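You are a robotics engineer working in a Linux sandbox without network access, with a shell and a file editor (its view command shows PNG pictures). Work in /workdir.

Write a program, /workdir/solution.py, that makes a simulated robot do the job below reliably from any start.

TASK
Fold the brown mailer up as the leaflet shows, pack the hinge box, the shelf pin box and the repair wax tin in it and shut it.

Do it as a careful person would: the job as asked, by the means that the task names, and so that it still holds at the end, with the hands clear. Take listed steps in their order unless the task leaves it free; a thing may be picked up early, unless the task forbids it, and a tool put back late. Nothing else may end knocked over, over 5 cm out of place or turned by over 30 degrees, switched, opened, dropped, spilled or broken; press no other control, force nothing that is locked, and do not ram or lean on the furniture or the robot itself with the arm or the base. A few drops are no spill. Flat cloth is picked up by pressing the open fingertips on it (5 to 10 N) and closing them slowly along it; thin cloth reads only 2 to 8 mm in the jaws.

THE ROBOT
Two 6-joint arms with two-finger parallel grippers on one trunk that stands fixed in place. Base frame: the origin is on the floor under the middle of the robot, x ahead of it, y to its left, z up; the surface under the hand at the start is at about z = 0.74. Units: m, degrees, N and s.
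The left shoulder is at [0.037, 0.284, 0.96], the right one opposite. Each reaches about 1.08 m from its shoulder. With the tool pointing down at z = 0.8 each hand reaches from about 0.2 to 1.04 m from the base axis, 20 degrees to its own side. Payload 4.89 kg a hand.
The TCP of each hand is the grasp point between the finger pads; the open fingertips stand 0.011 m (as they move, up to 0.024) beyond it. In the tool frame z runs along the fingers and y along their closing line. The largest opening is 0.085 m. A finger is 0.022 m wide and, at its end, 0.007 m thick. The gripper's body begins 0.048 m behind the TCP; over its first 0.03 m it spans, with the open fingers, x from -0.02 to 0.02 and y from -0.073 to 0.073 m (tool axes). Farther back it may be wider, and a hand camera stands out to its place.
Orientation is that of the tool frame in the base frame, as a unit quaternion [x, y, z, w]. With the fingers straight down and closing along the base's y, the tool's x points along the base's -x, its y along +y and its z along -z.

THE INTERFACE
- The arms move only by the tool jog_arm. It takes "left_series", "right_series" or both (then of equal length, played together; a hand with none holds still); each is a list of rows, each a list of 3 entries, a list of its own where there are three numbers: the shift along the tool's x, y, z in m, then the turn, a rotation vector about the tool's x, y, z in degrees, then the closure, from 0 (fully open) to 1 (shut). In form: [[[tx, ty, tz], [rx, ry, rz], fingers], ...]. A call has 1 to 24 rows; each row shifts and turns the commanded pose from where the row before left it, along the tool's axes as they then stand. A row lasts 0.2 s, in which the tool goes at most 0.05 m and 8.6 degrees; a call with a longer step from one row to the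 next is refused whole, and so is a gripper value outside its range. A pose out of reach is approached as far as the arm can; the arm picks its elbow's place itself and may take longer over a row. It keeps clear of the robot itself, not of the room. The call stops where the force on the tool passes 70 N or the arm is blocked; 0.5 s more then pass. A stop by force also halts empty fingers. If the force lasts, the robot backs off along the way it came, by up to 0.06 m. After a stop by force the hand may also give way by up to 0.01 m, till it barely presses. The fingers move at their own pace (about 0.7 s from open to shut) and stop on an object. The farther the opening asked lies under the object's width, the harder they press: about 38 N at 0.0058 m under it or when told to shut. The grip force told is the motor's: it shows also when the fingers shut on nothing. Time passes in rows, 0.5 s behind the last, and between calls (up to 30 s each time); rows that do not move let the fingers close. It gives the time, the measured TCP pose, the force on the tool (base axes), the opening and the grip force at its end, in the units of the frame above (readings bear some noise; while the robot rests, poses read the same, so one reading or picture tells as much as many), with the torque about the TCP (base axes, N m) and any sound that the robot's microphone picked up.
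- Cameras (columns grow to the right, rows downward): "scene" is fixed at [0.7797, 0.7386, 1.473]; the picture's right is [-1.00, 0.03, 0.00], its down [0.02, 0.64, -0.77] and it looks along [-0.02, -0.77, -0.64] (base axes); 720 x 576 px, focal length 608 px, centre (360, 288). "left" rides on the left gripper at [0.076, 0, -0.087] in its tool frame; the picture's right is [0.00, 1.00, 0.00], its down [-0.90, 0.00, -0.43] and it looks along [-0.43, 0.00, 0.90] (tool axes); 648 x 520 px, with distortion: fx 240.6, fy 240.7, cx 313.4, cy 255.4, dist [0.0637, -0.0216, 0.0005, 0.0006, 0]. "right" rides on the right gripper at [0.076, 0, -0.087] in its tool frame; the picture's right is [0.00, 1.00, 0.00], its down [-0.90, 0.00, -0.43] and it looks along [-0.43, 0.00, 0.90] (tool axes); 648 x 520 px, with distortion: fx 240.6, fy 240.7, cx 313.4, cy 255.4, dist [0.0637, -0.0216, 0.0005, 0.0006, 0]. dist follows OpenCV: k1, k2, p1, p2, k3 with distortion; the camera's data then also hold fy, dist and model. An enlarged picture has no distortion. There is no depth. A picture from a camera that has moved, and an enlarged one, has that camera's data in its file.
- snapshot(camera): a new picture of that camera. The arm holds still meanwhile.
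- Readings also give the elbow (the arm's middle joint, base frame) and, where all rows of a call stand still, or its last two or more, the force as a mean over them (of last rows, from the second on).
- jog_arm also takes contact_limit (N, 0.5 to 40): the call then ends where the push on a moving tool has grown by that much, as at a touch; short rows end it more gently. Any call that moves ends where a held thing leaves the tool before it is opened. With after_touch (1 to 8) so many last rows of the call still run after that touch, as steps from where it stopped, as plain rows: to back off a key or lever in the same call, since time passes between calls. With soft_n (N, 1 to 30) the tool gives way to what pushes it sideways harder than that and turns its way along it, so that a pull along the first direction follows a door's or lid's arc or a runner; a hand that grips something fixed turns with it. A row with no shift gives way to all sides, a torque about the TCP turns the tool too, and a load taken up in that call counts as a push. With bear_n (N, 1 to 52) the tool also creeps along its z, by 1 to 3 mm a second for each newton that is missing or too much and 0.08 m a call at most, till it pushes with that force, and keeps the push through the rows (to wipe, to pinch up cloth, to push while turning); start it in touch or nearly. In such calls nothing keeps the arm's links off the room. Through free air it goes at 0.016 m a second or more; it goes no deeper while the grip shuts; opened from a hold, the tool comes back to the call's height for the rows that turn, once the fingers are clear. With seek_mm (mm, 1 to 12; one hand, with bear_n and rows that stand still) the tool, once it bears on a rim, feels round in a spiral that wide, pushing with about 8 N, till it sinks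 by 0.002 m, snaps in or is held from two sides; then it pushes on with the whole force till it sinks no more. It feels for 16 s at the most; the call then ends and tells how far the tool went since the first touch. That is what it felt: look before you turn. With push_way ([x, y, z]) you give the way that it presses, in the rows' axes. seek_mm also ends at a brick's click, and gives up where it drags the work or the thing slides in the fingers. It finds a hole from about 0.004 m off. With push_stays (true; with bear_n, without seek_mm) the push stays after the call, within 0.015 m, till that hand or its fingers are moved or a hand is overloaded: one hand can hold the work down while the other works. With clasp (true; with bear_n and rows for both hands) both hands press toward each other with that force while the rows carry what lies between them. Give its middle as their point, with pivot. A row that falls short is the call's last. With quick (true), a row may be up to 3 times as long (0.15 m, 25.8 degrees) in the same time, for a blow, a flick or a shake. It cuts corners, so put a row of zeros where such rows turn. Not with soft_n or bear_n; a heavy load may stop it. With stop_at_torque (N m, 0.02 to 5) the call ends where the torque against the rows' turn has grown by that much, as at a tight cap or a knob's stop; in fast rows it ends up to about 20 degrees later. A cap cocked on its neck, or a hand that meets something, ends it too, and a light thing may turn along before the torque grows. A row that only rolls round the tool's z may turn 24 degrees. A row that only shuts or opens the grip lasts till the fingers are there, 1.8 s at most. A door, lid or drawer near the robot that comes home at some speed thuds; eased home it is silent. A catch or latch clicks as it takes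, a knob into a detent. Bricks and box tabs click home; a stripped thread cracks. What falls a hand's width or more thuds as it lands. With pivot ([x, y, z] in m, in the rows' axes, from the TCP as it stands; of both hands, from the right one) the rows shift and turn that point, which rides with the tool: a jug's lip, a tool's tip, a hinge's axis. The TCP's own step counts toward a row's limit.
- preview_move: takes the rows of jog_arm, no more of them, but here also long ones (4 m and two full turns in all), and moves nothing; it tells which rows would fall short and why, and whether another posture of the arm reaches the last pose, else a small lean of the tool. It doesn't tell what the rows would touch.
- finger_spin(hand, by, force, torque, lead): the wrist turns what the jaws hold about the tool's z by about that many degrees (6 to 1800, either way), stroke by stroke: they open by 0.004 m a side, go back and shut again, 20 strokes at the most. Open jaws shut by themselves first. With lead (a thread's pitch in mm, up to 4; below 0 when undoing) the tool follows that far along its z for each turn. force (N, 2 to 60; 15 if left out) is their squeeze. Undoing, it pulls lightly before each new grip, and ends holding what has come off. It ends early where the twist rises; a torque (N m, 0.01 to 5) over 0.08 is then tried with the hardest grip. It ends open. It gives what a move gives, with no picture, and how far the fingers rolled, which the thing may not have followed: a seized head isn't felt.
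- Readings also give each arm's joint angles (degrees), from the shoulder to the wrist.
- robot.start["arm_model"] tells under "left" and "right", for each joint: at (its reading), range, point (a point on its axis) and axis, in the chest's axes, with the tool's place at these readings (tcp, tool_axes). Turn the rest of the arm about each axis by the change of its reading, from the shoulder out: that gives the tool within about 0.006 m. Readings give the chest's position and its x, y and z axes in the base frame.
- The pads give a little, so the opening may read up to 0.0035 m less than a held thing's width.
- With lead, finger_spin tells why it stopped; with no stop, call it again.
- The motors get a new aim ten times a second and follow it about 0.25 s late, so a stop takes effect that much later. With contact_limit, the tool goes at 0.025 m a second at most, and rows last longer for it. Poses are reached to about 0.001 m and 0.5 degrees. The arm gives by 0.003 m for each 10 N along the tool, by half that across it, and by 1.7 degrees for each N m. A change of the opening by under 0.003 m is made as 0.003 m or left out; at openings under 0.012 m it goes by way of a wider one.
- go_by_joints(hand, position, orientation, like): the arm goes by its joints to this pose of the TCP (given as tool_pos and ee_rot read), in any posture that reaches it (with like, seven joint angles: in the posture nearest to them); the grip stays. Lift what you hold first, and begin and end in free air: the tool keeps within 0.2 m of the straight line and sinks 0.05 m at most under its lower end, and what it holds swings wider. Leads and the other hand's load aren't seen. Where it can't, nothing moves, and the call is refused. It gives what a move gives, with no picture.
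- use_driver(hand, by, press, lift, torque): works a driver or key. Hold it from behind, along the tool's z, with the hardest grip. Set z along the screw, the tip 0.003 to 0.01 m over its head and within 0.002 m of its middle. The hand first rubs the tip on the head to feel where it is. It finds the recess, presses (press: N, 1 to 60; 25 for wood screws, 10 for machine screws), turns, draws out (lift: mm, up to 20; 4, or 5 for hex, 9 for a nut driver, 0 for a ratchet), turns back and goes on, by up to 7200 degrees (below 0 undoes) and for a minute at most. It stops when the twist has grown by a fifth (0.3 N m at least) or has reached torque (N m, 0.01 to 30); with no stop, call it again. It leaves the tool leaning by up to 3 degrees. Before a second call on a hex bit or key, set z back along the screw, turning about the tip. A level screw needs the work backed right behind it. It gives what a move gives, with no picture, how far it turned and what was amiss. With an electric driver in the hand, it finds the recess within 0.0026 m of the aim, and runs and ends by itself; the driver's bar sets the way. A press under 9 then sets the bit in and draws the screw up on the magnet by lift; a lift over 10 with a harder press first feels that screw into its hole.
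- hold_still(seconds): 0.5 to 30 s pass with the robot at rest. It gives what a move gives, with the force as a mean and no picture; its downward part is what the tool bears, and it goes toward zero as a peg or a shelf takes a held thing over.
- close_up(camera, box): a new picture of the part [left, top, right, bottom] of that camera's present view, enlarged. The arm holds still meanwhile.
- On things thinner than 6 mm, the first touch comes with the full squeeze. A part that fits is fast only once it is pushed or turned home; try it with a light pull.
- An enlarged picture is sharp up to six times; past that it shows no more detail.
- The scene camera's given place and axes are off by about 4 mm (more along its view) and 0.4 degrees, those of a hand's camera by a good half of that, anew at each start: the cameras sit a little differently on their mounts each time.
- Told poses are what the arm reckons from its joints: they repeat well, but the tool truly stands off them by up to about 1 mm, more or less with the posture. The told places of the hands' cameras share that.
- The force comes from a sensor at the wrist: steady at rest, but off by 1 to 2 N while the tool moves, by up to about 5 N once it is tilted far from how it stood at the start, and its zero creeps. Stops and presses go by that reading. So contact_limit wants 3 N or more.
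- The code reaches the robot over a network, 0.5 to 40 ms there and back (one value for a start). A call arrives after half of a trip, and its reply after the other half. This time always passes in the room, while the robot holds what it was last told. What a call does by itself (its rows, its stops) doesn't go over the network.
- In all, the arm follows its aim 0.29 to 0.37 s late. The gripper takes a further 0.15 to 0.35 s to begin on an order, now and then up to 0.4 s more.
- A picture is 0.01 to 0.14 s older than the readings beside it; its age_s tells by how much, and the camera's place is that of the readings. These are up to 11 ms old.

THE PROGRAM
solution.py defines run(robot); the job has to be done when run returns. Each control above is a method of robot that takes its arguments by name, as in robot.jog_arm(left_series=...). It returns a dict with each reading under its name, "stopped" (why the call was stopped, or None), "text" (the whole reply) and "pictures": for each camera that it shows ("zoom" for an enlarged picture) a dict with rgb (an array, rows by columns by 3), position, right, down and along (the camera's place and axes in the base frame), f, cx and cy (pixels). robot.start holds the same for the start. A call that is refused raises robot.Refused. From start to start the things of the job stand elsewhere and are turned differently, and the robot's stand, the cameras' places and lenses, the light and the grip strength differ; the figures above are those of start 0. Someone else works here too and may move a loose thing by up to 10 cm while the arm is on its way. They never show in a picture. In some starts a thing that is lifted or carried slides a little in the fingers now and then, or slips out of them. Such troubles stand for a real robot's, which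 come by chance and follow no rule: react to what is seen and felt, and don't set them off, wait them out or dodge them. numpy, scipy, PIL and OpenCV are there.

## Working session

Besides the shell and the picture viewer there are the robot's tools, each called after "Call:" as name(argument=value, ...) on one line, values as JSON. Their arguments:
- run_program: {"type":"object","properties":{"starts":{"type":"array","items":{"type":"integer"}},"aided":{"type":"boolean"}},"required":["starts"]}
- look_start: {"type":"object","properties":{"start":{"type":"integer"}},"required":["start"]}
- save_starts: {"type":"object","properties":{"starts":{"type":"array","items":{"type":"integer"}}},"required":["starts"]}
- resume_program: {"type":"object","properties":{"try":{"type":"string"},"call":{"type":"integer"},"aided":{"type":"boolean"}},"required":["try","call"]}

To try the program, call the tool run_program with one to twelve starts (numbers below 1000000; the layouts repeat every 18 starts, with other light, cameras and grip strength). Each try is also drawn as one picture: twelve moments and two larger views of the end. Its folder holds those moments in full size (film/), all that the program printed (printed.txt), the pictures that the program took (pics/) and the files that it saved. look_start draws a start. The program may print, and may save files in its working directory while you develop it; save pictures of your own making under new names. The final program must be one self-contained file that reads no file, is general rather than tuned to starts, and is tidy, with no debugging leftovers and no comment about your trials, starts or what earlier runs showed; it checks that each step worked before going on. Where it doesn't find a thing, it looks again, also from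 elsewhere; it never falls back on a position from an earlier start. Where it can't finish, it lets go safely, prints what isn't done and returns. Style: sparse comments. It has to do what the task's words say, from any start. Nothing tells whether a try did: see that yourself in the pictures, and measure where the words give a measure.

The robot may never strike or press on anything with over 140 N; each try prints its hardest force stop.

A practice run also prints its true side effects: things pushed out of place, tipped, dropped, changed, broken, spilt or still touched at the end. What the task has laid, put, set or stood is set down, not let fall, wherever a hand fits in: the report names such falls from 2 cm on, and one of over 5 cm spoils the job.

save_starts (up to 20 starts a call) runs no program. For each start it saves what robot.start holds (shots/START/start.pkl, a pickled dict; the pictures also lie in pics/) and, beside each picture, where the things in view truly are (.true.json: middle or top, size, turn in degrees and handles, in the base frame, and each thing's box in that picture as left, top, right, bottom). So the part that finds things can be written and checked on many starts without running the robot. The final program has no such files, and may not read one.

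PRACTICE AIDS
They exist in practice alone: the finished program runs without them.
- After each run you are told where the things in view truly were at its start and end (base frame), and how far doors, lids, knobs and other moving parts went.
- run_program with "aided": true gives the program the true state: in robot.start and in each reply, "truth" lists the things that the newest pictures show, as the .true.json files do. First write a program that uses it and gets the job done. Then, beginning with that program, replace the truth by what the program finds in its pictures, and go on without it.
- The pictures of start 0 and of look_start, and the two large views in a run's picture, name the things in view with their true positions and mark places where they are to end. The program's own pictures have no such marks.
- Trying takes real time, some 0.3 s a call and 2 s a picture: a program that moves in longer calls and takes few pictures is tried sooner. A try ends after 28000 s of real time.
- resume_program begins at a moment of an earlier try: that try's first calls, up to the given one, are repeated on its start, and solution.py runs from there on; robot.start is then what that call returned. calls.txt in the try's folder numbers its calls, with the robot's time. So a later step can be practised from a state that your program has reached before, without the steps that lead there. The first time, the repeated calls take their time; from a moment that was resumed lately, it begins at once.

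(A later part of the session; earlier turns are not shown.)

View /tmp/l.png

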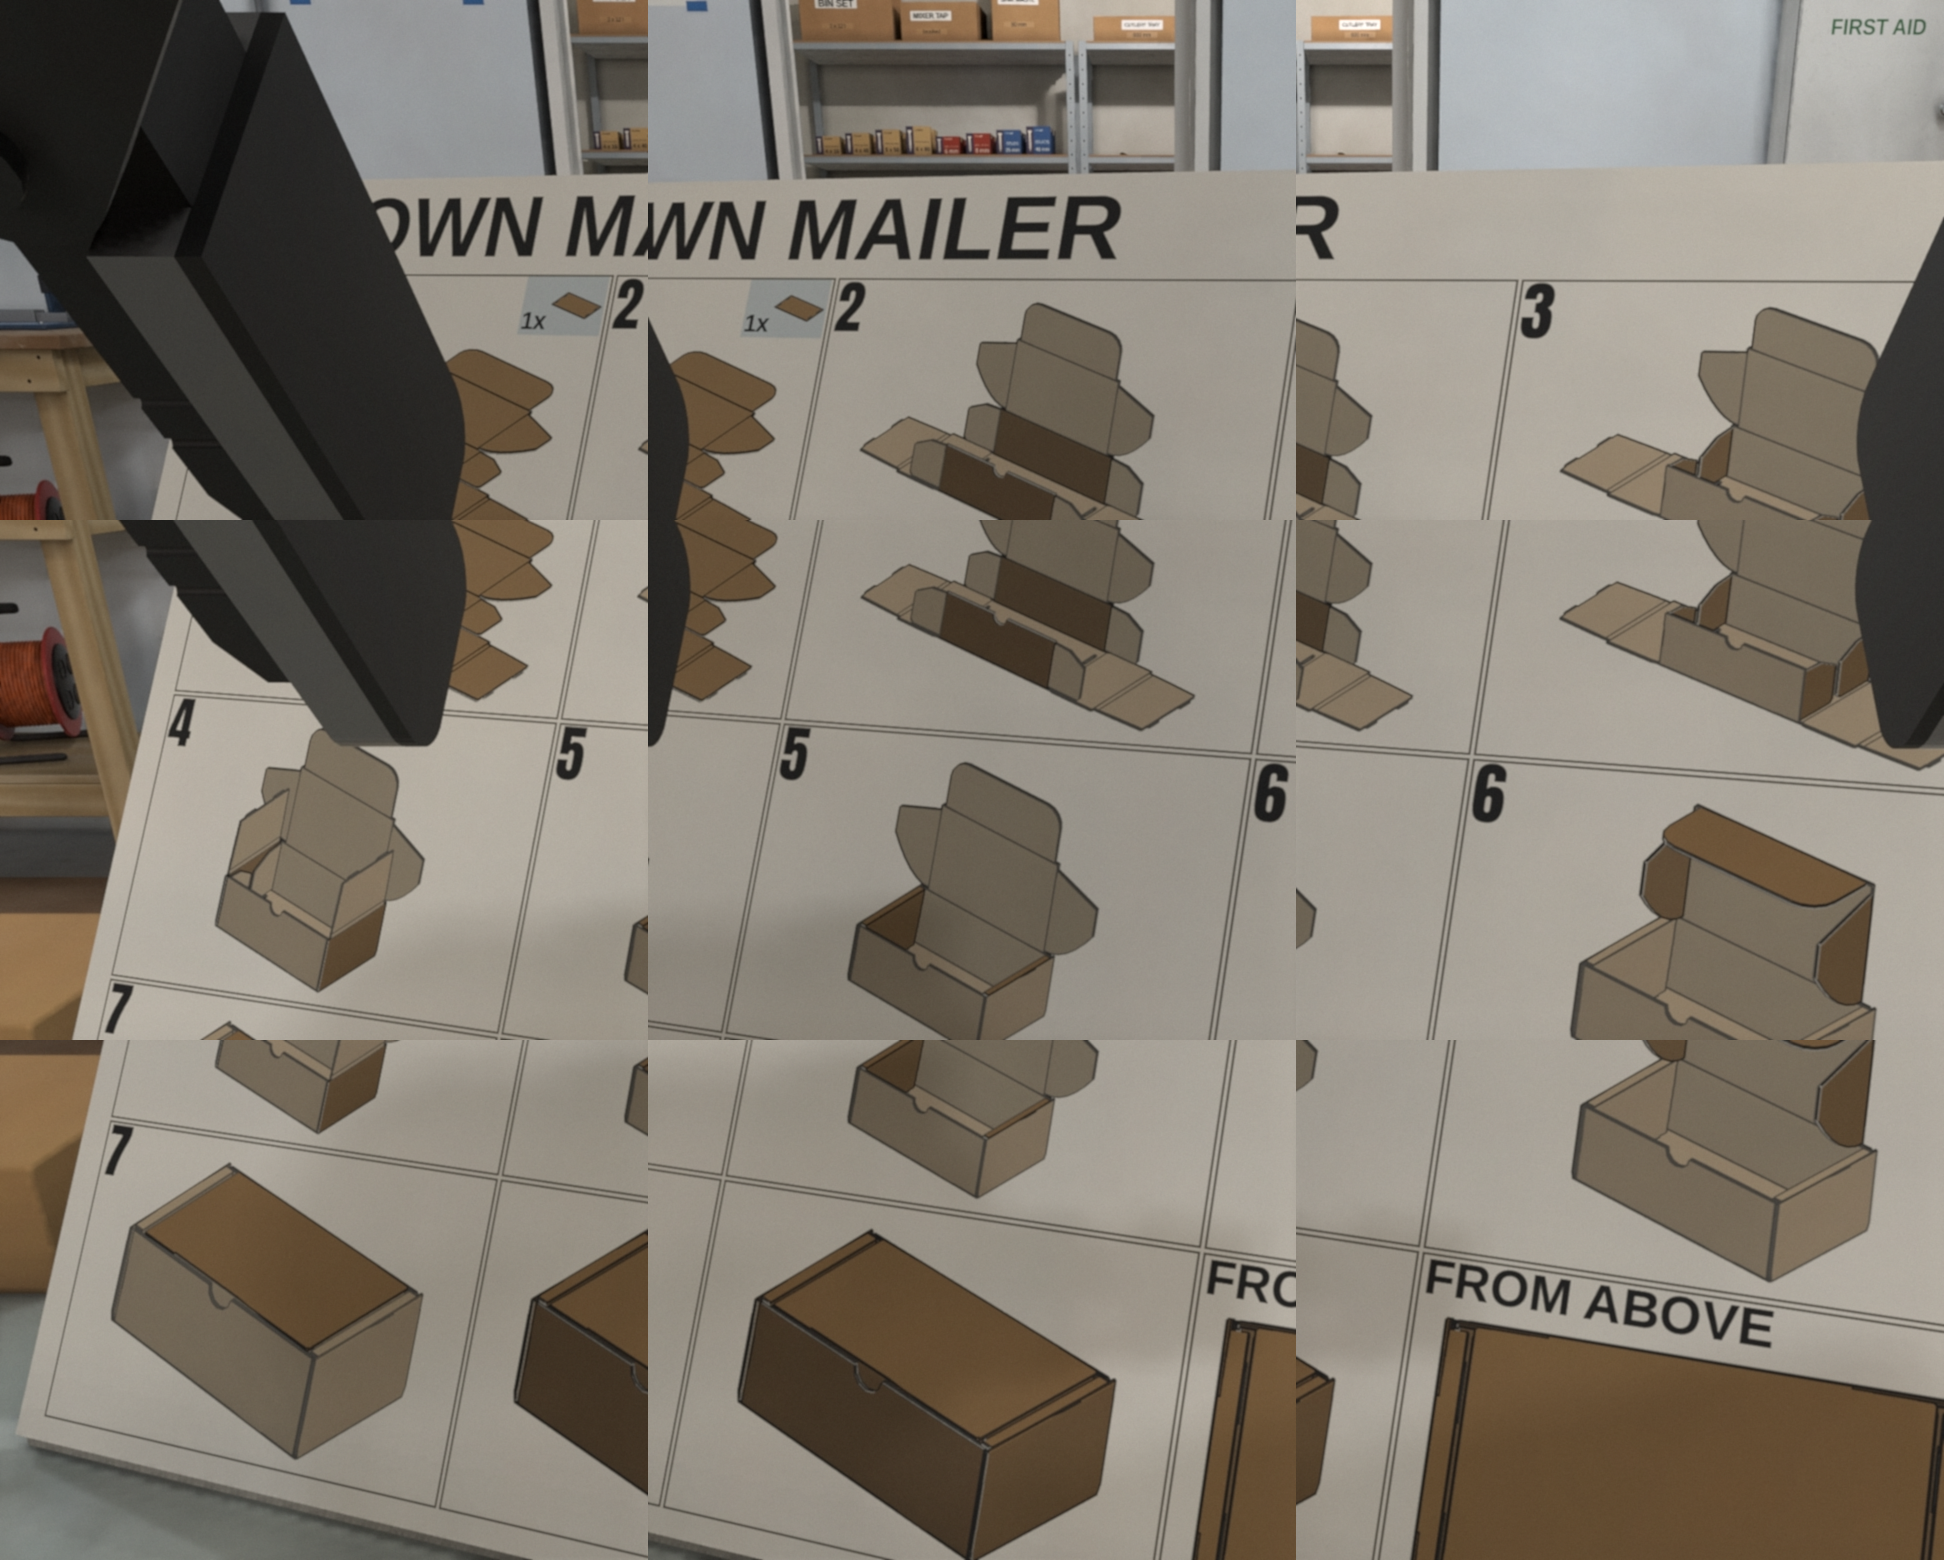

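```bash
mkdir -p /workdir/dev; cd /workdir/dev; cat > lib.py <<'E'
import numpy as np, json, time
from PIL import Image
from scipy.spatial.transform import Rotation as Rot
np.set_printoptions(precision=4,suppress=True,linewidth=200)
def unit(v):
    v=np.asarray(v,float); return v/np.linalg.norm(v)
def rot(axis,deg): return Rot.from_rotvec(unit(axis)*np.radians(deg)).as_matrix()
def frame(z,x):
    z=unit(z); x=np.asarray(x,float); x=unit(x-z*(x@z)); return np.column_stack([x,np.cross(z,x),z])
DOWN=frame([0,0,-1],[-1,0,0])
SHORT={'left inner wall':'Li','left wall top':'Lt','left outer wall':'Lo','left front ear':'Lfe','left back ear':'Lbe','front wall':'F','right inner wall':'Ri','right wall top':'Rt','right outer wall':'Ro','right front ear':'Rfe','right back ear':'Rbe','back wall':'B','lid':'lid','left lid wing':'Lw','right lid wing':'Rw','tuck flap':'T'}
def tr(r):
    o=[];m=''
    for t in r.get('truth',[]):
        n=t['name']
        if n=='brown mailer': m='M%s y%.0f t%.0f'%(t['centre'],t['yaw'],t['tilt'])
        elif 'now' in t and abs(t['now'])>=1: o.append('%s=%.0f'%(SHORT.get(n[13:],n),t['now']))
    return m+' '+' '.join(sorted(o))
class Bot:
    def __init__(s,robot):
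        s.robot=robot; s.r=robot.start; s.n=0
        s.p={};s.R={};s.g={}
        for h in('left','right'):
            s.sync(h); s.g[h]=0.0 if s.r[h+'_width']>0.08 else float(np.clip(1-s.r[h+'_width']/0.085,0,1))
            if s.r[h+'_width']<0.005: s.g[h]=1.0
    def sync(s,h):
        s.p[h]=np.array(s.r[h+'_tool_pos'],float); s.R[h]=Rot.from_quat(s.r[h+'_ee_rot']).as_matrix()
    def rows(s,h,wps):
        p,R=s.p[h],s.R[h]; out=[]
        for q,Q,g in wps:
            out.append([(R.T@(q-p)).tolist(),np.degrees(Rot.from_matrix(R.T@Q).as_rotvec()).tolist(),float(g)]); p,R=q,Q
        return out
    def go(s,left=None,right=None,step=0.04,turn=7,**kw):
        """each hand: list of (p,R,g) with None = keep; lists of equal length"""
        W={h:w for h,w in(('left',left),('right',right)) if w is not None}
        W={h:([w] if isinstance(w,tuple) else w) for h,w in W.items()}
        cur={h:(s.p[h],s.R[h],s.g[h]) for h in W}; path={h:[] for h in W}
        for i in range(max(len(w) for w in W.values())):
            nx={};n=1
            for h,w in W.items():
                a=w[min(i,len(w)-1)]; a=tuple(a)+(None,)*(3-len(a))
                nx[h]=tuple(cur[h][k] if a[k] is None else (np.asarray(a[k],float) if k<2 else a[k]) for k in range(3))
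                n=max(n,int(np.ceil(np.linalg.norm(nx[h][0]-cur[h][0])/step-1e-6)),int(np.ceil(np.degrees(Rot.from_matrix(cur[h][1].T@nx[h][1]).magnitude())/turn-1e-6)))
            for h in W:
                rv=Rot.from_matrix(cur[h][1].T@nx[h][1]).as_rotvec()
                for k in range(1,n+1):
                    path[h].append((cur[h][0]+(nx[h][0]-cur[h][0])*k/n,cur[h][1]@Rot.from_rotvec(rv*k/n).as_matrix(),nx[h][2]))
            cur=nx
        N=len(next(iter(path.values())))
        for a in range(0,N,24):
            arg={h+'_series':s.rows(h,path[h][a:a+24]) for h in W}
            s.r=s.robot.jog_arm(**arg,**kw); s.n+=1
            for h in W:
                s.p[h],s.R[h],s.g[h]=path[h][a:a+24][-1]
                e=np.array(s.r[h+'_tool_pos'])-s.p[h]
                if s.r['stopped'] or np.linalg.norm(e)>0.003: print('  !',h,s.r['stopped'],e)
                s.sync(h)
            if s.r['stopped']: break
        return s.r
    def st(s,h): return '%s p%s F%s w%.4f'%(h[0],np.array(s.r[h+'_tool_pos']),np.array(s.r[h+'_contact_force']),s.r[h+'_width'])
    def save(s,r,name,k):
        p=r['pictures'][k]
        Image.fromarray(p['rgb']).save(name+'.png')
        json.dump({a:(np.asarray(b).tolist()) for a,b in p.items() if a!='rgb'},open(name+'.json','w'))
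    def look(s,name,c=None,half=0.22,cam='scene'):
        if cam=='scene' and c is not None:
            P=s.robot.start['pictures'].get('scene') or SCENE
            d=np.asarray(c)-P['position']; z=d@P['along']
            x=P['cx']+P['f']*(d@P['right'])/z; y=P['cy']+P['f']*(d@P['down'])/z; w=P['f']*half/z
            r=s.robot.close_up(camera='scene',box=[int(max(0,x-w)),int(max(0,y-w*.8)),int(min(720,x+w)),int(min(576,y+w*.8))]); s.save(r,name,'zoom')
        else:
            r=s.robot.snapshot(camera=cam); s.save(r,name,cam)
        s.n+=1; s.r=r
        print('[%d %s]'%(s.n,name),tr(r)); return r
SCENE=dict(position=np.array([0.7797,0.7386,1.473]),right=np.array([-0.9996,0.0266,0.0]),down=np.array([0.0169,0.6357,-0.7717]),along=np.array([-0.0206,-0.7715,-0.6359]),f=607.7,cx=360,cy=288)
E
cat > b.sh <<'E'
#!/bin/bash
cd /workdir/dev; cat lib.py "$@" > ../solution.py; python3 -m py_compile ../solution.py
E
chmod +x b.sh
cat > mont.py <<'E'
import sys,glob,os
from PIL import Image,ImageDraw
d=sorted(glob.glob('/workdir/runs/*'),key=os.path.getmtime)[-1]
a=sys.argv[1:]
if a and a[0].startswith('runs/'): d='/workdir/'+a.pop(0)
cols=3; sc=1.0
while a and a[0][0]=='-':
    o=a.pop(0)
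    if o[1]=='c': cols=int(o[2:])
    if o[1]=='s': sc=float(o[2:])
fs=[f for p in (a or ['*']) for f in sorted(glob.glob(f'{d}/{p}.png')) if not f.endswith('film.png')]
w,h=int(648*sc),int(520*sc)
cols=min(cols,len(fs))
W=Image.new('RGB',(w*cols,h*((len(fs)+cols-1)//cols)))
for i,f in enumerate(fs):
    m=Image.open(f).convert('RGB'); m.thumbnail((w,h)); ImageDraw.Draw(m).text((4,4),os.path.basename(f),fill=(255,255,0)); W.paste(m,((i%cols)*w,(i//cols)*h))
W.save('/tmp/m.png'); print(d,len(fs))
E
cat > e1.py <<'E'
def run(robot):
    b=Bot(robot)
    t=time.time()
    R=rot([0,1,0],25)@DOWN
    r=b.go(left=([0.6,0.35,1.0],),right=([0.72,-0.07,0.93],R))
    print(time.time()-t, r.keys(), r['pictures'].keys(), len(r.get('truth',[])))
    print(b.st('right'),r['right_joint angles'])
    r=robot.close_up(camera='right',box=[110,30,520,360]); b.save(r,'tz','zoom')
    for i,p in enumerate([[0.62,-0.19,0.81],[0.72,-0.25,0.81],[0.80,-0.14,0.81],[0.88,-0.12,0.81],[0.62,0.03,0.81]]):
        b.go(right=(p,)); print(b.st('right'))
        r=robot.close_up(camera='right',box=[150,60,480,325]); b.save(r,'tz%d'%i,'zoom')
    b.go(right=([0.694,-0.069,0.80],DOWN,1))
    r=b.go(right=([0.694,-0.069,0.755],),step=0.004,contact_limit=4); print(r['text'])
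    r=b.go(right=(b.p['right']-[0,0,0.003],),step=0.004); print(b.st('right'))
    r=robot.jog_arm(right_series=[[[0,0,0],[0,0,0],1]]*2); b.r=r; print(b.st('right'))
    r=robot.jog_arm(right_series=[[[0,0,0.002],[0,0,0],1]]); b.r=r; print(b.st('right'))
    r=robot.jog_arm(right_series=[[[0,0,0],[0,0,0],1]]*2); b.r=r; print(b.st('right'))
    r=robot.jog_arm(left_series=[[[0,0,0],[0,0,0],1]]*2); b.r=r; print(b.st('right'))
    r=robot.hold_still(seconds=3); b.r=r; print(b.st('right'))
    r=robot.jog_arm(right_series=[[[0,0,-0.002],[0,0,0],1]]); b.r=r; print(b.st('right'))
    b.look('s',[0.694,-0.069,0.77],0.08)
E
./b.sh e1.py
```

```text
(no output)
```

Call:
run_program(starts=[0], aided=true)

```text
start 0: the program ran to its end; ended at 26 s after 22 calls; force stops 0; side effects: spares is still touched; picture: runs/004_start0/film.png
truly, at the start (base frame, m): brown mailer middle [0.694, -0.069, 0.741], turned -90.0 degrees; hinge box middle [0.736, -0.416, 0.749], turned -179.0 degrees; brown mailer inside top [0.698, -0.069, 0.743], turned -90.0 degrees; shelf pin box middle [0.815, -0.347, 0.748], turned -83.0 degrees; repair wax tin middle [0.722, 0.277, 0.748], turned -57.0 degrees; brown mailer left inner wall middle [0.695, 0.131, 0.741], turned to 0.0 degrees (shut 90.0, open 0.0); brown mailer left wall top middle [0.695, 0.095, 0.741], turned to 0.0 degrees (shut 90.0, open 0.0); brown mailer left outer wall middle [0.695, 0.058, 0.741], turned to -0.0 degrees (shut 90.0, open 0.0); brown mailer left front ear middle [0.608, 0.045, 0.741], turned to -0.0 degrees (shut 90.0, open 0.0); brown mailer left back ear middle [0.781, 0.045, 0.741], turned to 0.0 degrees (shut 90.0, open 0.0); brown mailer front wall middle [0.607, -0.069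, 0.741], turned to -0.0 degrees (shut 90.0, open 0.0); brown mailer right inner wall middle [0.694, -0.269, 0.741], turned to 0.0 degrees (shut 90.0, open 0.0); brown mailer left lid wing middle [0.868, 0.038, 0.741], turned to 0.0 degrees (shut 90.0, open 0.0); brown mailer right wall top middle [0.694, -0.233, 0.741], turned to 0.0 degrees (shut 90.0, open 0.0); brown mailer back wall middle [0.782, -0.069, 0.741], turned to -0.0 degrees (shut 90.0, open 0.0); brown mailer right outer wall middle [0.694, -0.196, 0.741], turned to -0.0 degrees (shut 90.0, open 0.0)
truly, at the end (base frame, m): brown mailer middle [0.694, -0.069, 0.741], turned -90.0 degrees; hinge box middle [0.736, -0.416, 0.749], turned -179.0 degrees; brown mailer inside top [0.698, -0.069, 0.743], turned -90.0 degrees; shelf pin box middle [0.815, -0.347, 0.748], turned -83.0 degrees; repair wax tin middle [0.722, 0.277, 0.748], turned -57.0 degrees; brown mailer front wall middle [0.607, -0.069, 0.741], turned to -0.0 degrees (shut 90.0, open 0.0); brown mailer back wall middle [0.782, -0.069, 0.741], turned to 0.0 degrees (shut 90.0, open 0.0); brown mailer left outer wall middle [0.695, 0.058, 0.741], turned to 0.0 degrees (shut 90.0, open 0.0); brown mailer right outer wall middle [0.694, -0.196, 0.741], turned to 0.0 degrees (shut 90.0, open 0.0); brown mailer left front ear middle [0.608, 0.045, 0.741], turned to 0.0 degrees (shut 90.0, open 0.0); brown mailer right front ear middle [0.608, -0.183, 0.741], turned to 0.0 degrees (shut 90.0, open 0.0); brown mailer left back ear middle [0.781, 0.045, 0.742], turned to 0.0 degrees (shut 90.0, open 0.0); brown mailer right back ear middle [0.78, -0.183, 0.742], turned to 0.0 degrees (shut 90.0, open 0.0); brown mailer left wall top middle [0.695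, 0.095, 0.741], turned to -0.0 degrees (shut 90.0, open 0.0); brown mailer right wall top middle [0.694, -0.233, 0.741], turned to -0.0 degrees (shut 90.0, open 0.0); brown mailer lid middle [0.868, -0.069, 0.741], turned to -0.0 degrees (shut 90.0, open 0.0)
truly, parts that move: brown mailer left inner wall turns from 90 (shut) to 0 (open) degrees: 0 at the start, 0 to 0 on the way, 0 at the end; brown mailer left wall top turns from 90 (shut) to 0 (open) degrees: 0 at the start, 0 to 0 on the way, -0 at the end; brown mailer left outer wall turns from 90 (shut) to 0 (open) degrees: -0 at the start, -0 to -0 on the way, 0 at the end; brown mailer left front ear turns from 90 (shut) to 0 (open) degrees: -0 at the start, -0 to -0 on the way, 0 at the end; brown mailer left back ear turns from 90 (shut) to 0 (open) degrees: 0 at the start, 0 to 0 on the way, 0 at the end; brown mailer front wall turns from 90 (shut) to 0 (open) degrees: -0 at the start, -0 to -0 on the way, -0 at the end; brown mailer right inner wall turns from 90 (shut) to 0 (open) degrees: 0 at the start, 0 to 0 on the way, 0 at the end; brown mailer left lid wing turns from 90 (shut) to 0 (open) degrees: 0 at the start, 0 to 0 on the way, 0 at the end
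1.9220075607299805 dict_keys(['stopped', 'text', 't', 'left_tool_pos', 'left_ee_rot', 'left_contact_force', 'left_moment', 'left_width', 'left_grip_force', 'left_joint angles', 'left_elbow', 'right_tool_pos', 'right_ee_rot', 'right_contact_force', 'right_moment', 'right_width', 'right_grip_force', 'right_joint angles', 'right_elbow', "left joints allow a turn about the tool's z of", "right joints allow a turn about the tool's z of", 'chest position', 'chest axes', 'truth', 'pictures']) dict_keys([]) 16
r p[ 0.7196 -0.0693  0.93  ] F[1.  0.3 0.1] w0.0853 [15.5, 54.2, 0.0, 38.4, 68.4, 83.5, 13.9]
r p[ 0.6197 -0.191   0.81  ] F[1.4 0.5 0.8] w0.0853
r p[ 0.7206 -0.2494  0.8108] F[1.1 0.6 0.8] w0.0853
r p[ 0.7997 -0.1402  0.8099] F[1.6 0.6 0.5] w0.0853
  ! right None [-0.0562 -0.0141 -0.0012]
r p[ 0.8238 -0.1341  0.8088] F[1.5 1.1 0.8] w0.0853
r p[0.621 0.03  0.811] F[1.1 0.6 0.9] w0.0853
  ! right stopped in row 11 (right hand): the force on the tool changed by as much as was asked; the commanded pose now lies on the row's line, as far along as the tool got [-0.0001 -0.0001  0.0118]
t: 16.2
left_tool_pos: [0.6002, 0.3496, 1.0002]
left_ee_rot: [0.0, 1.0, 0.0, 0.0]
left_contact_force: [-0.4, -0.3, 0.0]
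left_moment: [0.05, -0.06, 0.03]
left_width: 0.0853
left_grip_force: 0.0
left_joint angles: [-6.8, 8.3, 0.0, 102.4, 110.6, 90.0, -6.8]
left_elbow: [0.122, 0.4201, 1.3809]
right_tool_pos: [0.6939, -0.0691, 0.7668]
right_ee_rot: [0.002, 1.0, 0.001, -0.004]
right_contact_force: [0.3, 0.3, 2.0]
right_moment: [-0.06, 0.06, -0.02]
right_width: 0.0
right_grip_force: 28.5
right_joint angles: [18.2, 46.2, 0.0, 82.3, 128.1, 89.8, 18.4]
right_elbow: [0.3491, -0.317, 1.254]
right joints allow a turn about the tool's z of: [150.0, -190.0]
chest position: [-0.0001, -0.0, 0.9599]
chest axes: [[1.0, 0.0, 0.0], [0.0, 1.0, 0.0], [0.0, 0.0, 1.0]]
stopped in row 11 (right hand): the force on the tool changed by as much as was asked; the commanded pose now lies on the row's line, as far along as the tool got
r p[ 0.6938 -0.0691  0.7667] F[-1.2 -0.5  7. ] w0.0000
r p[ 0.6939 -0.0691  0.7667] F[-1.3 -0.5  7.4] w0.0000
r p[ 0.6938 -0.0691  0.7666] F[-2.6 -0.9 11.5] w0.0000
r p[ 0.6939 -0.0691  0.7666] F[-2.8 -1.2 12. ] w0.0000
r p[ 0.6939 -0.0691  0.7666] F[-2.8 -1.  11.7] w0.0000
r p[ 0.6939 -0.0691  0.7666] F[-2.6 -0.8 11.8] w0.0000
r p[ 0.6939 -0.0691  0.7666] F[-1.4 -0.7  8. ] w0.0000
[10 s] M[0.694, -0.069, 0.741] y-90 t0
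```

```bash
cd /workdir; python3 dev/mont.py 'tz*' s
```

```text
/workdir/runs/004_start0 7
```

View /tmp/m.png

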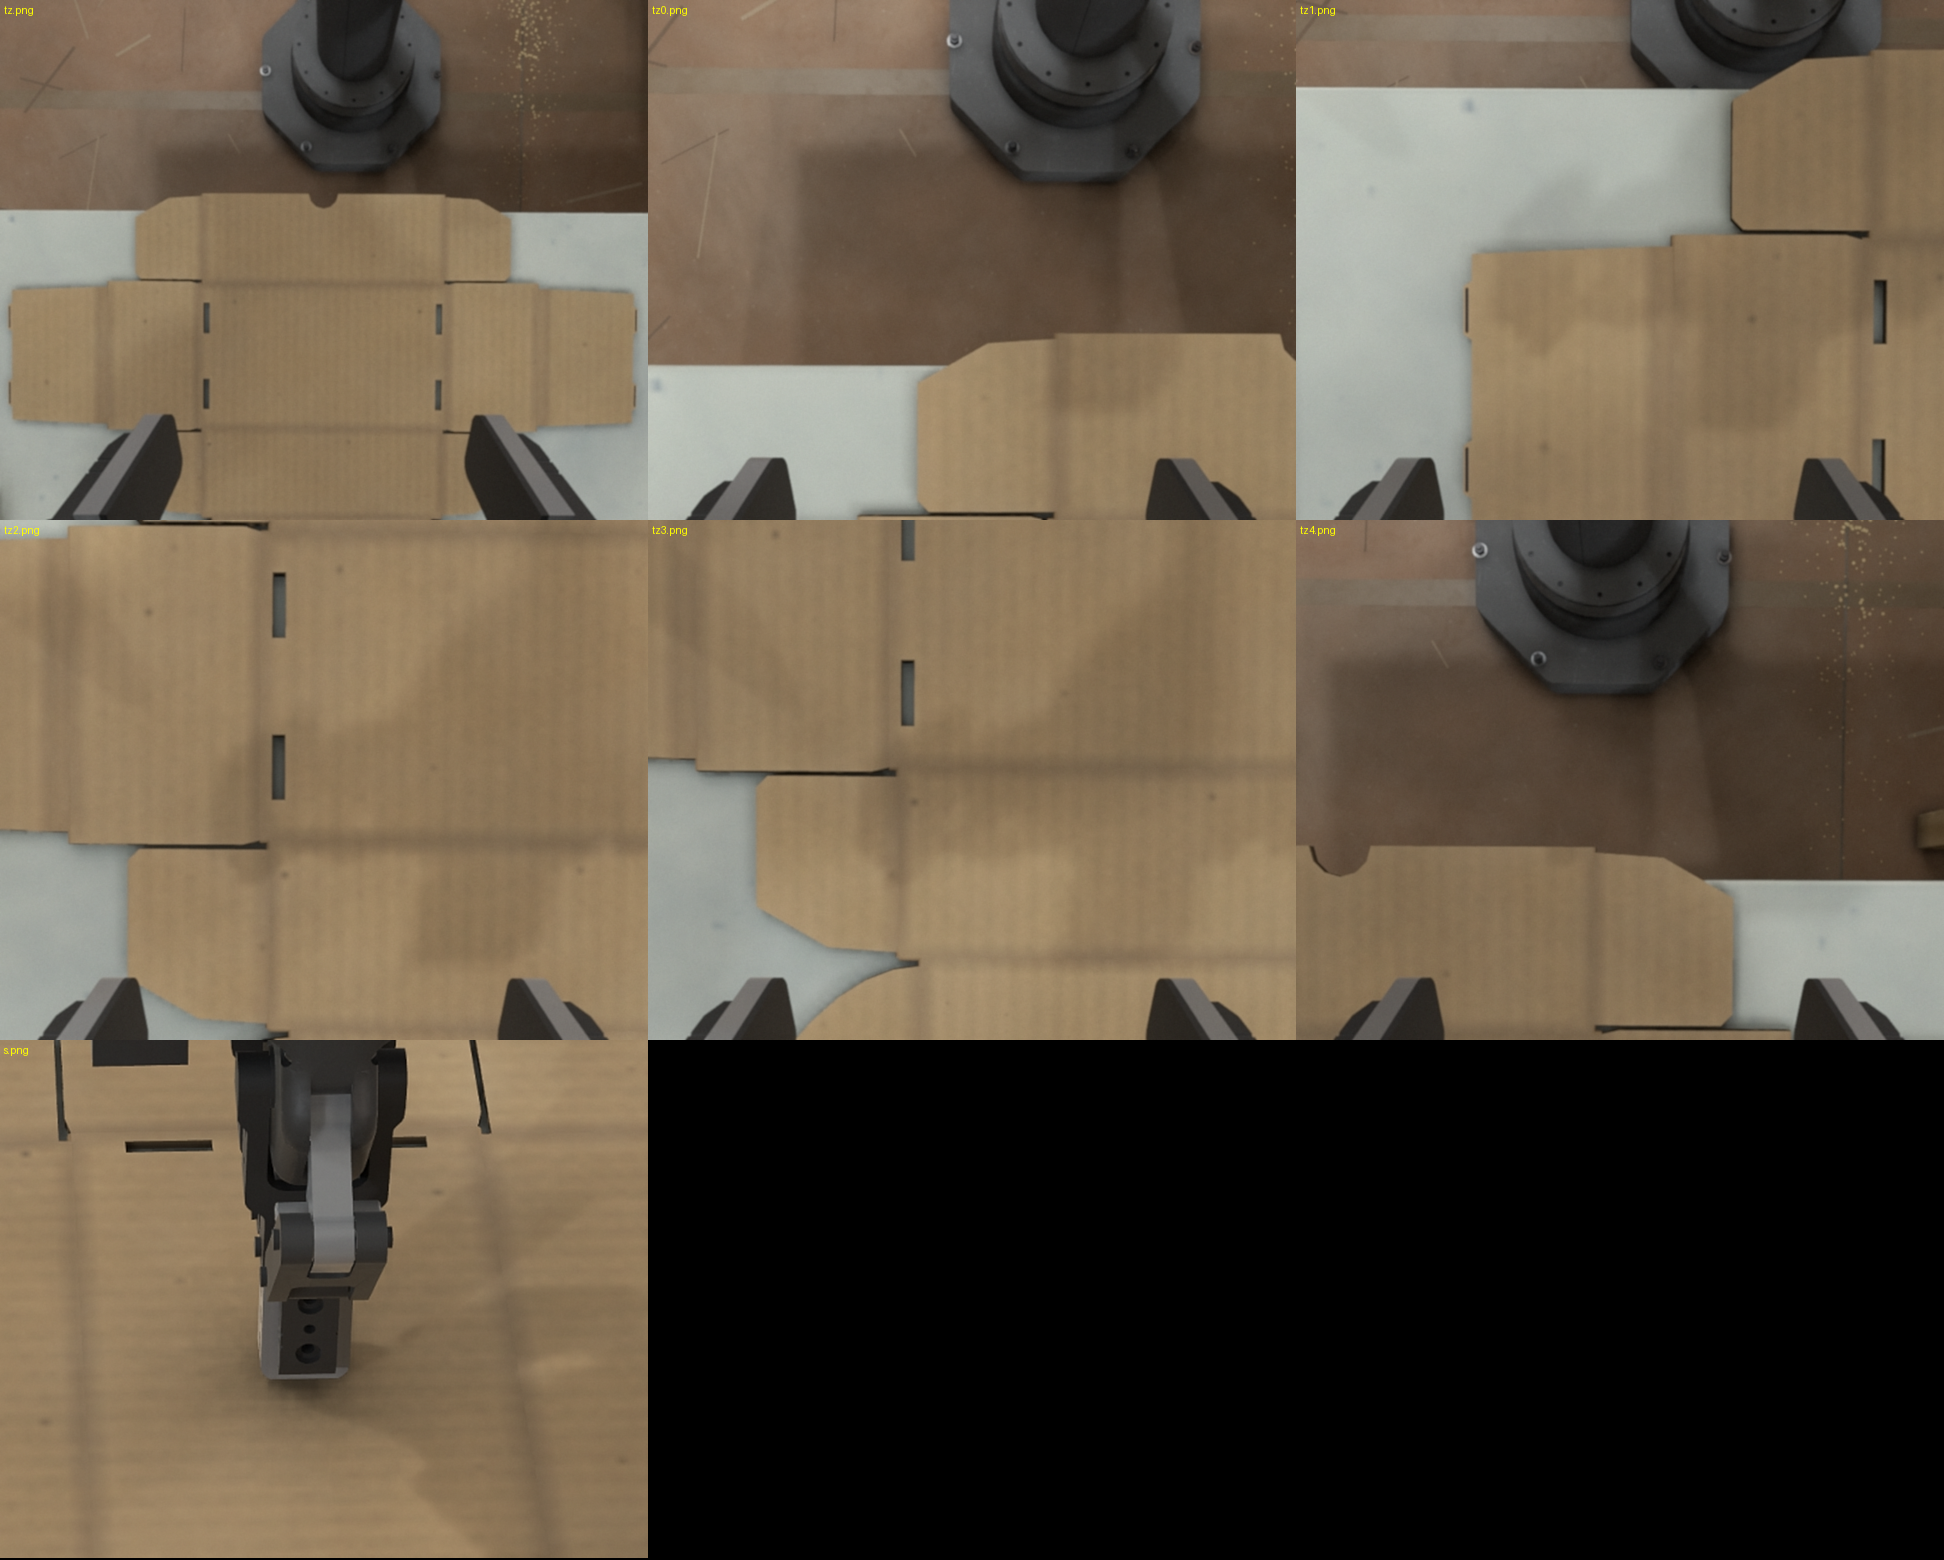

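```bash
cd /workdir/dev; cat > rect.py <<'E'
import numpy as np, json, cv2
from PIL import Image
def load(n):
    P=json.load(open(n+'.json')); P={k:(np.array(v) if isinstance(v,list) else v) for k,v in P.items()}; P['rgb']=np.array(Image.open(n+'.png').convert('RGB')); return P
def project(P,X):
    d=X-P['position']; z=d@P['along']; x=d@P['right']/z; y=d@P['down']/z
    if 'dist' in P:
        k1,k2,p1,p2,k3=P['dist']; r2=x*x+y*y; k=1+k1*r2+k2*r2*r2+k3*r2**3
        x,y=x*k+2*p1*x*y+p2*(r2+2*x*x), y*k+p1*(r2+2*y*y)+2*p2*x*y
    return P['cx']+P['f']*x, P['cy']+P.get('fy',P['f'])*y
def rectify(P,c,us,vs,z):
    U,V=np.meshgrid(us,vs,indexing='ij'); X=np.stack([c[0]+U,c[1]+V,U*0+z],-1)
    x,y=project(P,X); return cv2.remap(P['rgb'],(x-0.5).astype('f4'),(y-0.5).astype('f4'),cv2.INTER_CUBIC)
if __name__=='__main__':
    us=np.arange(0.30,-0.14,-0.0004); vs=np.arange(0.02,-0.25,-0.0004)
    out=[]
    for n in ['../runs/004_start0/tz','../runs/002_start0/a']:
        im=rectify(load(n),(0.6945,-0.069),us,vs,0.743).copy()
        for u in np.arange(-0.12,0.30,0.02):
            r=int(round((0.30-u)/0.0004)); im[r,::4]=(255,0,0); cv2.putText(im,'%d'%round(u*1000),(0,r),0,0.4,(0,0,255))
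        for v in np.arange(0,-0.25,-0.02):
            r=int(round((0.02-v)/0.0004)); im[::4,r]=(255,0,0); cv2.putText(im,'%d'%round(-v*1000),(r,10),0,0.4,(0,0,255))
        out.append(im)
    Image.fromarray(np.hstack(out)).save('/tmp/m.png')
E
python3 rect.py
```

```text
(no output)
```

View /tmp/m.png

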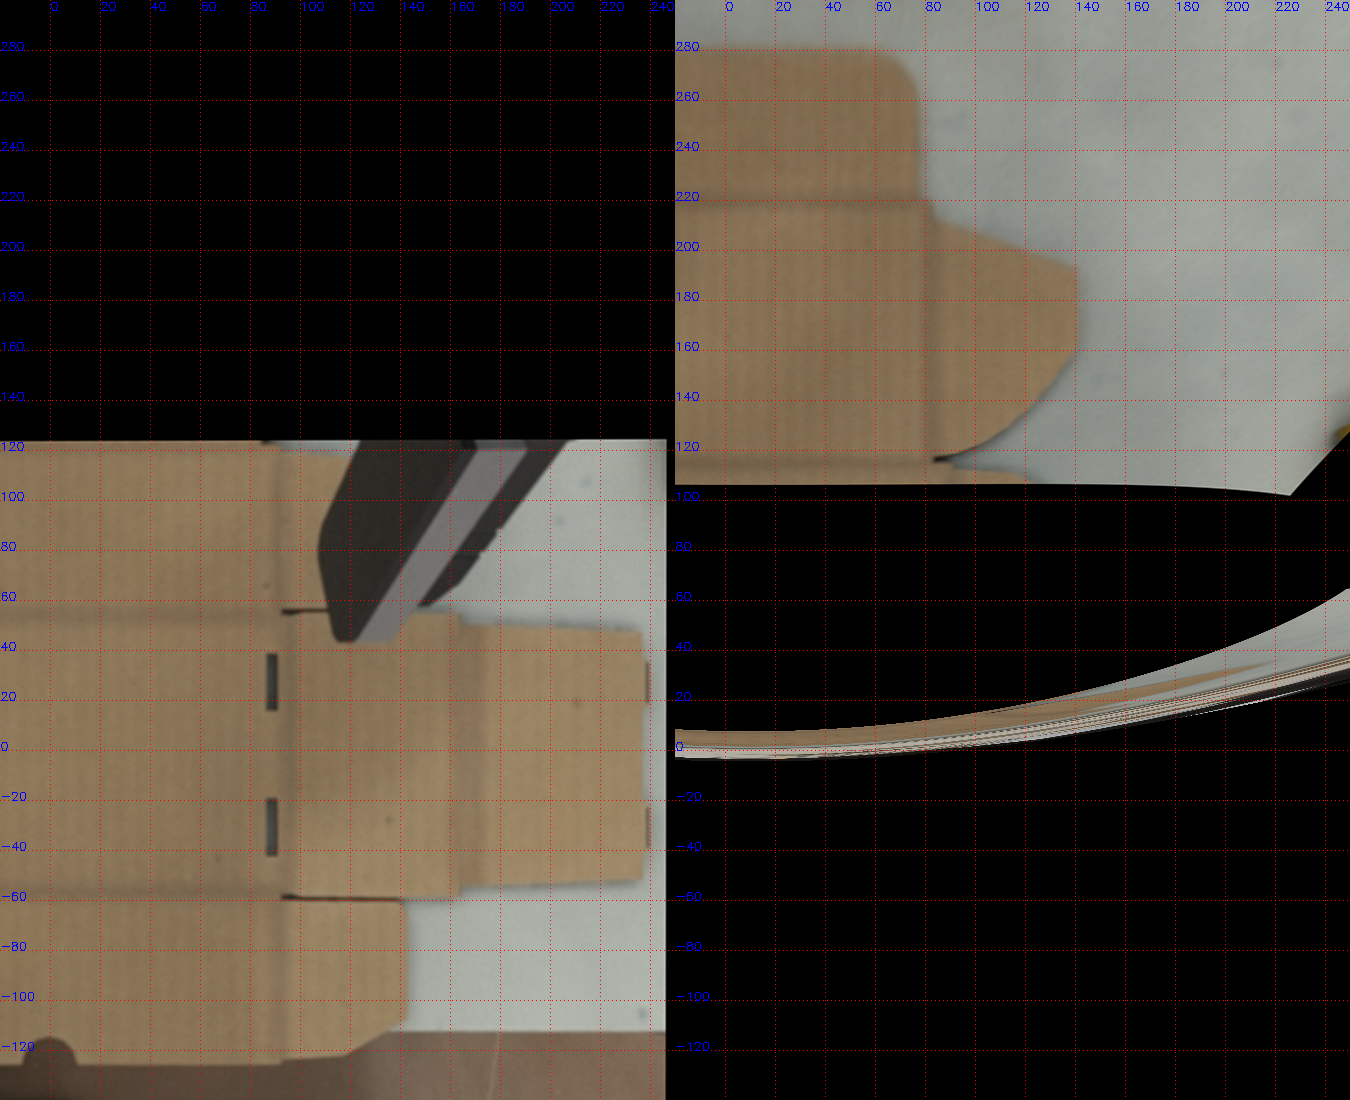

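```bash
cd /workdir/dev; python3 - <<'E'
s=open('lib.py').read()
s=s.replace("""                if s.r['stopped'] or np.linalg.norm(e)>0.003: print('  !',h,s.r['stopped'],e)
                s.sync(h)
""","""                if (s.r['stopped'] and 'as was asked' not in s.r['stopped']) or (np.linalg.norm(e)>0.008 and not s.r['stopped']): print('  !',s.n,h,s.r['stopped'],e,s.r['text'].split('\\n')[-1][:200])
                if s.r['stopped'] or free or np.linalg.norm(e)>0.015: s.sync(h)
""").replace("step=0.04,turn=7,**kw","step=0.04,turn=7,free=False,**kw")
s+='''
TIP=0.024
class Frame:
    def __init__(s,c,yaw): s.c=np.array([c[0],c[1],0.74]); s.R=rot([0,0,1],yaw)
    def P(s,u,v,w): return s.c+s.R@np.array([u,v,w])/1000
    def tip(s,p,R,g=1):
        R=s.R@R; return (s.P(*p)-TIP*R[:,2],R,g)
def truthframe(r):
    t=[t for t in r['truth'] if t['name']=='brown mailer'][0]; return Frame(t['centre'],t['yaw']+90)
def low(R): return 11*abs(R[2,0])+7*abs(R[2,1])
'''
open('lib.py','w').write(s)
E
cat > e2.py <<'E'
def run(robot):
    b=Bot(robot); M=Frame([0.6945,-0.069],0)
    RL=rot([1,0,0],-35)@DOWN
    b.go(left=M.tip((35,30,60),RL),right=M.tip((0,-250,100),DOWN),free=True)
    b.go(left=M.tip((35,30,18),RL),free=True)
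    b.go(left=M.tip((35,30,0),RL),step=0.004,contact_limit=4); print(b.st('left'))
    b.go(left=(b.p['left']-[0,0,0.003],)); print(b.st('left'))
    RR=rot([0,1,0],-0)@rot([1,0,0],25)@DOWN
    # front wall from beneath
    def arc(a,r=52,off=-14,v=-50):
        a=np.radians(a); return M.tip((-54-r*np.cos(a)+off*np.sin(a),v,1.5+r*np.sin(a)+off*np.cos(a)),RR)
    RR=rot([0,1,0],-60)@DOWN
    b.go(right=[M.tip((-170,-50,60),RR),M.tip((-150,-50,-12),RR),M.tip((-122,-50,-12),RR)],free=True)
    print(b.st('right'))
    b.go(right=M.tip((-120,-50,5),RR),step=0.004); print(b.st('right'),tr(b.r))
    b.go(right=M.tip((-112,-50,12),RR),step=0.004); print(b.st('right'),tr(b.r))
    b.look('a',M.P(0,0,40),0.2)
    b.go(right=M.tip((-150,-50,12),RR),step=0.01); print('rel',tr(b.r))
    b.go(right=[M.tip((-150,-50,-12),RR),M.tip((-122,-50,-12),RR)])
    b.go(right=[M.tip((-120,-50,5),RR),M.tip((-112,-50,12),RR)],step=0.004)
    for a in (45,60,90,120,140):
        if a==120: RR=rot([0,1,0],-40)@DOWN
        b.go(right=[arc(x,r=48,off=-9) for x in np.arange(20,a+1,5)],step=0.01); print(a,b.st('right'),tr(b.r))
        if a in(90,140): b.look('b%d'%a,M.P(0,0,40),0.2)
        b.go(right=[arc(x,r=48,off=-9) for x in np.arange(a,24,-10)],step=0.01); print('  rel',tr(b.r))
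        b.r=robot.hold_still(seconds=5); print('  5s',tr(b.r))
    b.look('c',M.P(0,0,40),0.2)
E
./b.sh e2.py
```

```text
(no output)
```

Call:
run_program(starts=[0], aided=true)

```text
start 0: the program ran to its end; ended at 74 s after 30 calls; force stops 0; side effects: spares is still touched; picture: runs/005_start0/film.png
truly, at the start (base frame, m): brown mailer middle [0.694, -0.069, 0.741], turned -90.0 degrees; hinge box middle [0.736, -0.416, 0.749], turned -179.0 degrees; brown mailer inside top [0.698, -0.069, 0.743], turned -90.0 degrees; shelf pin box middle [0.815, -0.347, 0.748], turned -83.0 degrees; repair wax tin middle [0.722, 0.277, 0.748], turned -57.0 degrees; brown mailer left inner wall middle [0.695, 0.131, 0.741], turned to 0.0 degrees (shut 90.0, open 0.0); brown mailer left wall top middle [0.695, 0.095, 0.741], turned to 0.0 degrees (shut 90.0, open 0.0); brown mailer left outer wall middle [0.695, 0.058, 0.741], turned to -0.0 degrees (shut 90.0, open 0.0); brown mailer left front ear middle [0.608, 0.045, 0.741], turned to -0.0 degrees (shut 90.0, open 0.0); brown mailer left back ear middle [0.781, 0.045, 0.741], turned to 0.0 degrees (shut 90.0, open 0.0); brown mailer front wall middle [0.607, -0.069, 0.741], turned to -0.0 degrees (shut 90.0, open 0.0); brown mailer right inner wall middle [0.694, -0.269, 0.741], turned to 0.0 degrees (shut 90.0, open 0.0); brown mailer left lid wing middle [0.868, 0.038, 0.741], turned to 0.0 degrees (shut 90.0, open 0.0); brown mailer right wall top middle [0.694, -0.233, 0.741], turned to 0.0 degrees (shut 90.0, open 0.0); brown mailer back wall middle [0.782, -0.069, 0.741], turned to -0.0 degrees (shut 90.0, open 0.0); brown mailer right outer wall middle [0.694, -0.196, 0.741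], turned to -0.0 degrees (shut 90.0, open 0.0)
truly, at the end (base frame, m): brown mailer middle [0.706, -0.073, 0.741], turned -82.0 degrees; hinge box middle [0.736, -0.416, 0.749], turned -179.0 degrees; brown mailer inside top [0.71, -0.072, 0.743], turned -82.0 degrees; shelf pin box middle [0.815, -0.347, 0.748], turned -83.0 degrees; repair wax tin middle [0.722, 0.277, 0.748], turned -57.0 degrees; brown mailer front wall middle [0.636, -0.082, 0.771], turned to 60.9 degrees (shut 90.0, open 0.0); brown mailer back wall middle [0.793, -0.061, 0.741], turned to -0.0 degrees (shut 90.0, open 0.0); brown mailer left outer wall middle [0.689, 0.053, 0.742], turned to 0.2 degrees (shut 90.0, open 0.0); brown mailer left back ear middle [0.776, 0.052, 0.742], turned to 0.1 degrees (shut 90.0, open 0.0); brown mailer right front ear middle [0.652, -0.195, 0.77], turned to 0.0 degrees (shut 90.0, open 0.0); brown mailer left front ear middle [0.622, 0.031, 0.77], turned to 0.0 degrees (shut 90.0, open 0.0); brown mailer left wall top middle [0.684, 0.09, 0.742], turned to -0.0 degrees (shut 90.0, open 0.0); brown mailer lid middle [0.878, -0.05, 0.741], turned to -0.0 degrees (shut 90.0, open 0.0); brown mailer left lid wing middle [0.864, 0.056, 0.742], turned to 0.0 degrees (shut 90.0, open 0.0); brown mailer left inner wall middle [0.68, 0.126, 0.742], turned to -0.0 degrees (shut 90.0, open 0.0); brown mailer right outer wall middle [0.723, -0.198, 0.742], turned to 0.0 degrees (shut 90.0, open 0.0)
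truly, parts that move: brown mailer left inner wall turns from 90 (shut) to 0 (open) degrees: 0 at the start, 0 to 0 on the way, -0 at the end; brown mailer left wall top turns from 90 (shut) to 0 (open) degrees: 0 at the start, 0 to 0 on the way, -0 at the end; brown mailer left outer wall turns from 90 (shut) to 0 (open) degrees: -0 at the start, -0 to 2.4 on the way, 0.2 at the end; brown mailer left front ear turns from 90 (shut) to 0 (open) degrees: -0 at the start, -0 to -0 on the way, 0 at the end; brown mailer left back ear turns from 90 (shut) to 0 (open) degrees: 0 at the start, 0 to 0.1 on the way, 0.1 at the end; brown mailer front wall turns from 90 (shut) to 0 (open) degrees: -0 at the start, -0 to 117 on the way, 60.9 at the end; brown mailer right inner wall turns from 90 (shut) to 0 (open) degrees: 0 at the start, 0 to 0 on the way, -0 at the end; brown mailer left lid wing turns from 90 (shut) to 0 (open) degrees: 0 at the start, 0 to 0 on the way, 0 at the end
l p[ 0.7289 -0.0258  0.765 ] F[ 0.4  0.6 -0.2] w0.0000
l p[ 0.7289 -0.0257  0.7645] F[-0.7  0.6  4.2] w0.0000
r p[ 0.5513 -0.1194  0.7408] F[-1.1 -1.8 -0.7] w0.0000
r p[ 0.5535 -0.1186  0.7562] F[-0.8 -1.6 -1.8] w0.0000 M[0.695, -0.069, 0.744] y-90 t3 B=3 F=6
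r p[ 0.5609 -0.1185  0.7638] F[-3.8 -1.7 -2.4] w0.0000 M[0.696, -0.07, 0.747] y-90 t5 B=5 F=9
[8 a] M[0.696, -0.07, 0.747] y-90 t5 B=5 F=9
rel M[0.695, -0.069, 0.741] y-90 t0 
45 r p[ 0.5788 -0.1191  0.7802] F[-4.2 -0.9 -3.7] w0.0000 M[0.697, -0.07, 0.751] y-89 t10 B=10 F=17 Lo=2
  rel M[0.697, -0.07, 0.747] y-89 t6 B=6 F=13 Lo=1
  5s M[0.697, -0.07, 0.747] y-89 t6 B=6 F=13 Lo=1
60 r p[ 0.5859 -0.1192  0.7893] F[-6.2 -1.6 -0.5] w0.0000 M[0.698, -0.07, 0.754] y-89 t13 B=13 F=20 Lo=2
  rel M[0.697, -0.07, 0.747] y-89 t6 B=6 F=16 Lo=1
  5s M[0.697, -0.07, 0.747] y-89 t6 B=6 F=16 Lo=1
90 r p[ 0.6086 -0.1183  0.8005] F[-5.6 -1.  -3.2] w0.0000 M[0.699, -0.071, 0.752] y-88 t11 B=11 F=62 Lo=2
[17 b90] M[0.699, -0.071, 0.752] y-88 t11 B=11 F=62 Lo=2
  rel M[0.697, -0.07, 0.741] y-88 t0 F=32
  5s M[0.697, -0.07, 0.741] y-88 t0 F=32
120 r p[ 0.641  -0.1189  0.806 ] F[-3.  -1.3 -0.6] w0.0000 M[0.704, -0.072, 0.742] y-84 t0 F=102
  rel M[0.704, -0.072, 0.741] y-84 t0 F=51
  5s M[0.704, -0.072, 0.741] y-84 t0 F=51
140 r p[ 0.6552 -0.1181  0.7984] F[-2.7 -0.3  2.6] w0.0000 M[0.706, -0.072, 0.741] y-83 t0 F=117
[23 b140] M[0.706, -0.072, 0.741] y-83 t0 F=117
  rel M[0.706, -0.073, 0.741] y-82 t0 F=61
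  5s M[0.706, -0.073, 0.741] y-82 t0 F=61
[25 c] M[0.706, -0.073, 0.741] y-82 t0 F=61
```

```bash
cd /workdir; python3 dev/mont.py -c4 -s0.75 a b90 b140 c
```

```text
/workdir/runs/005_start0 4
```

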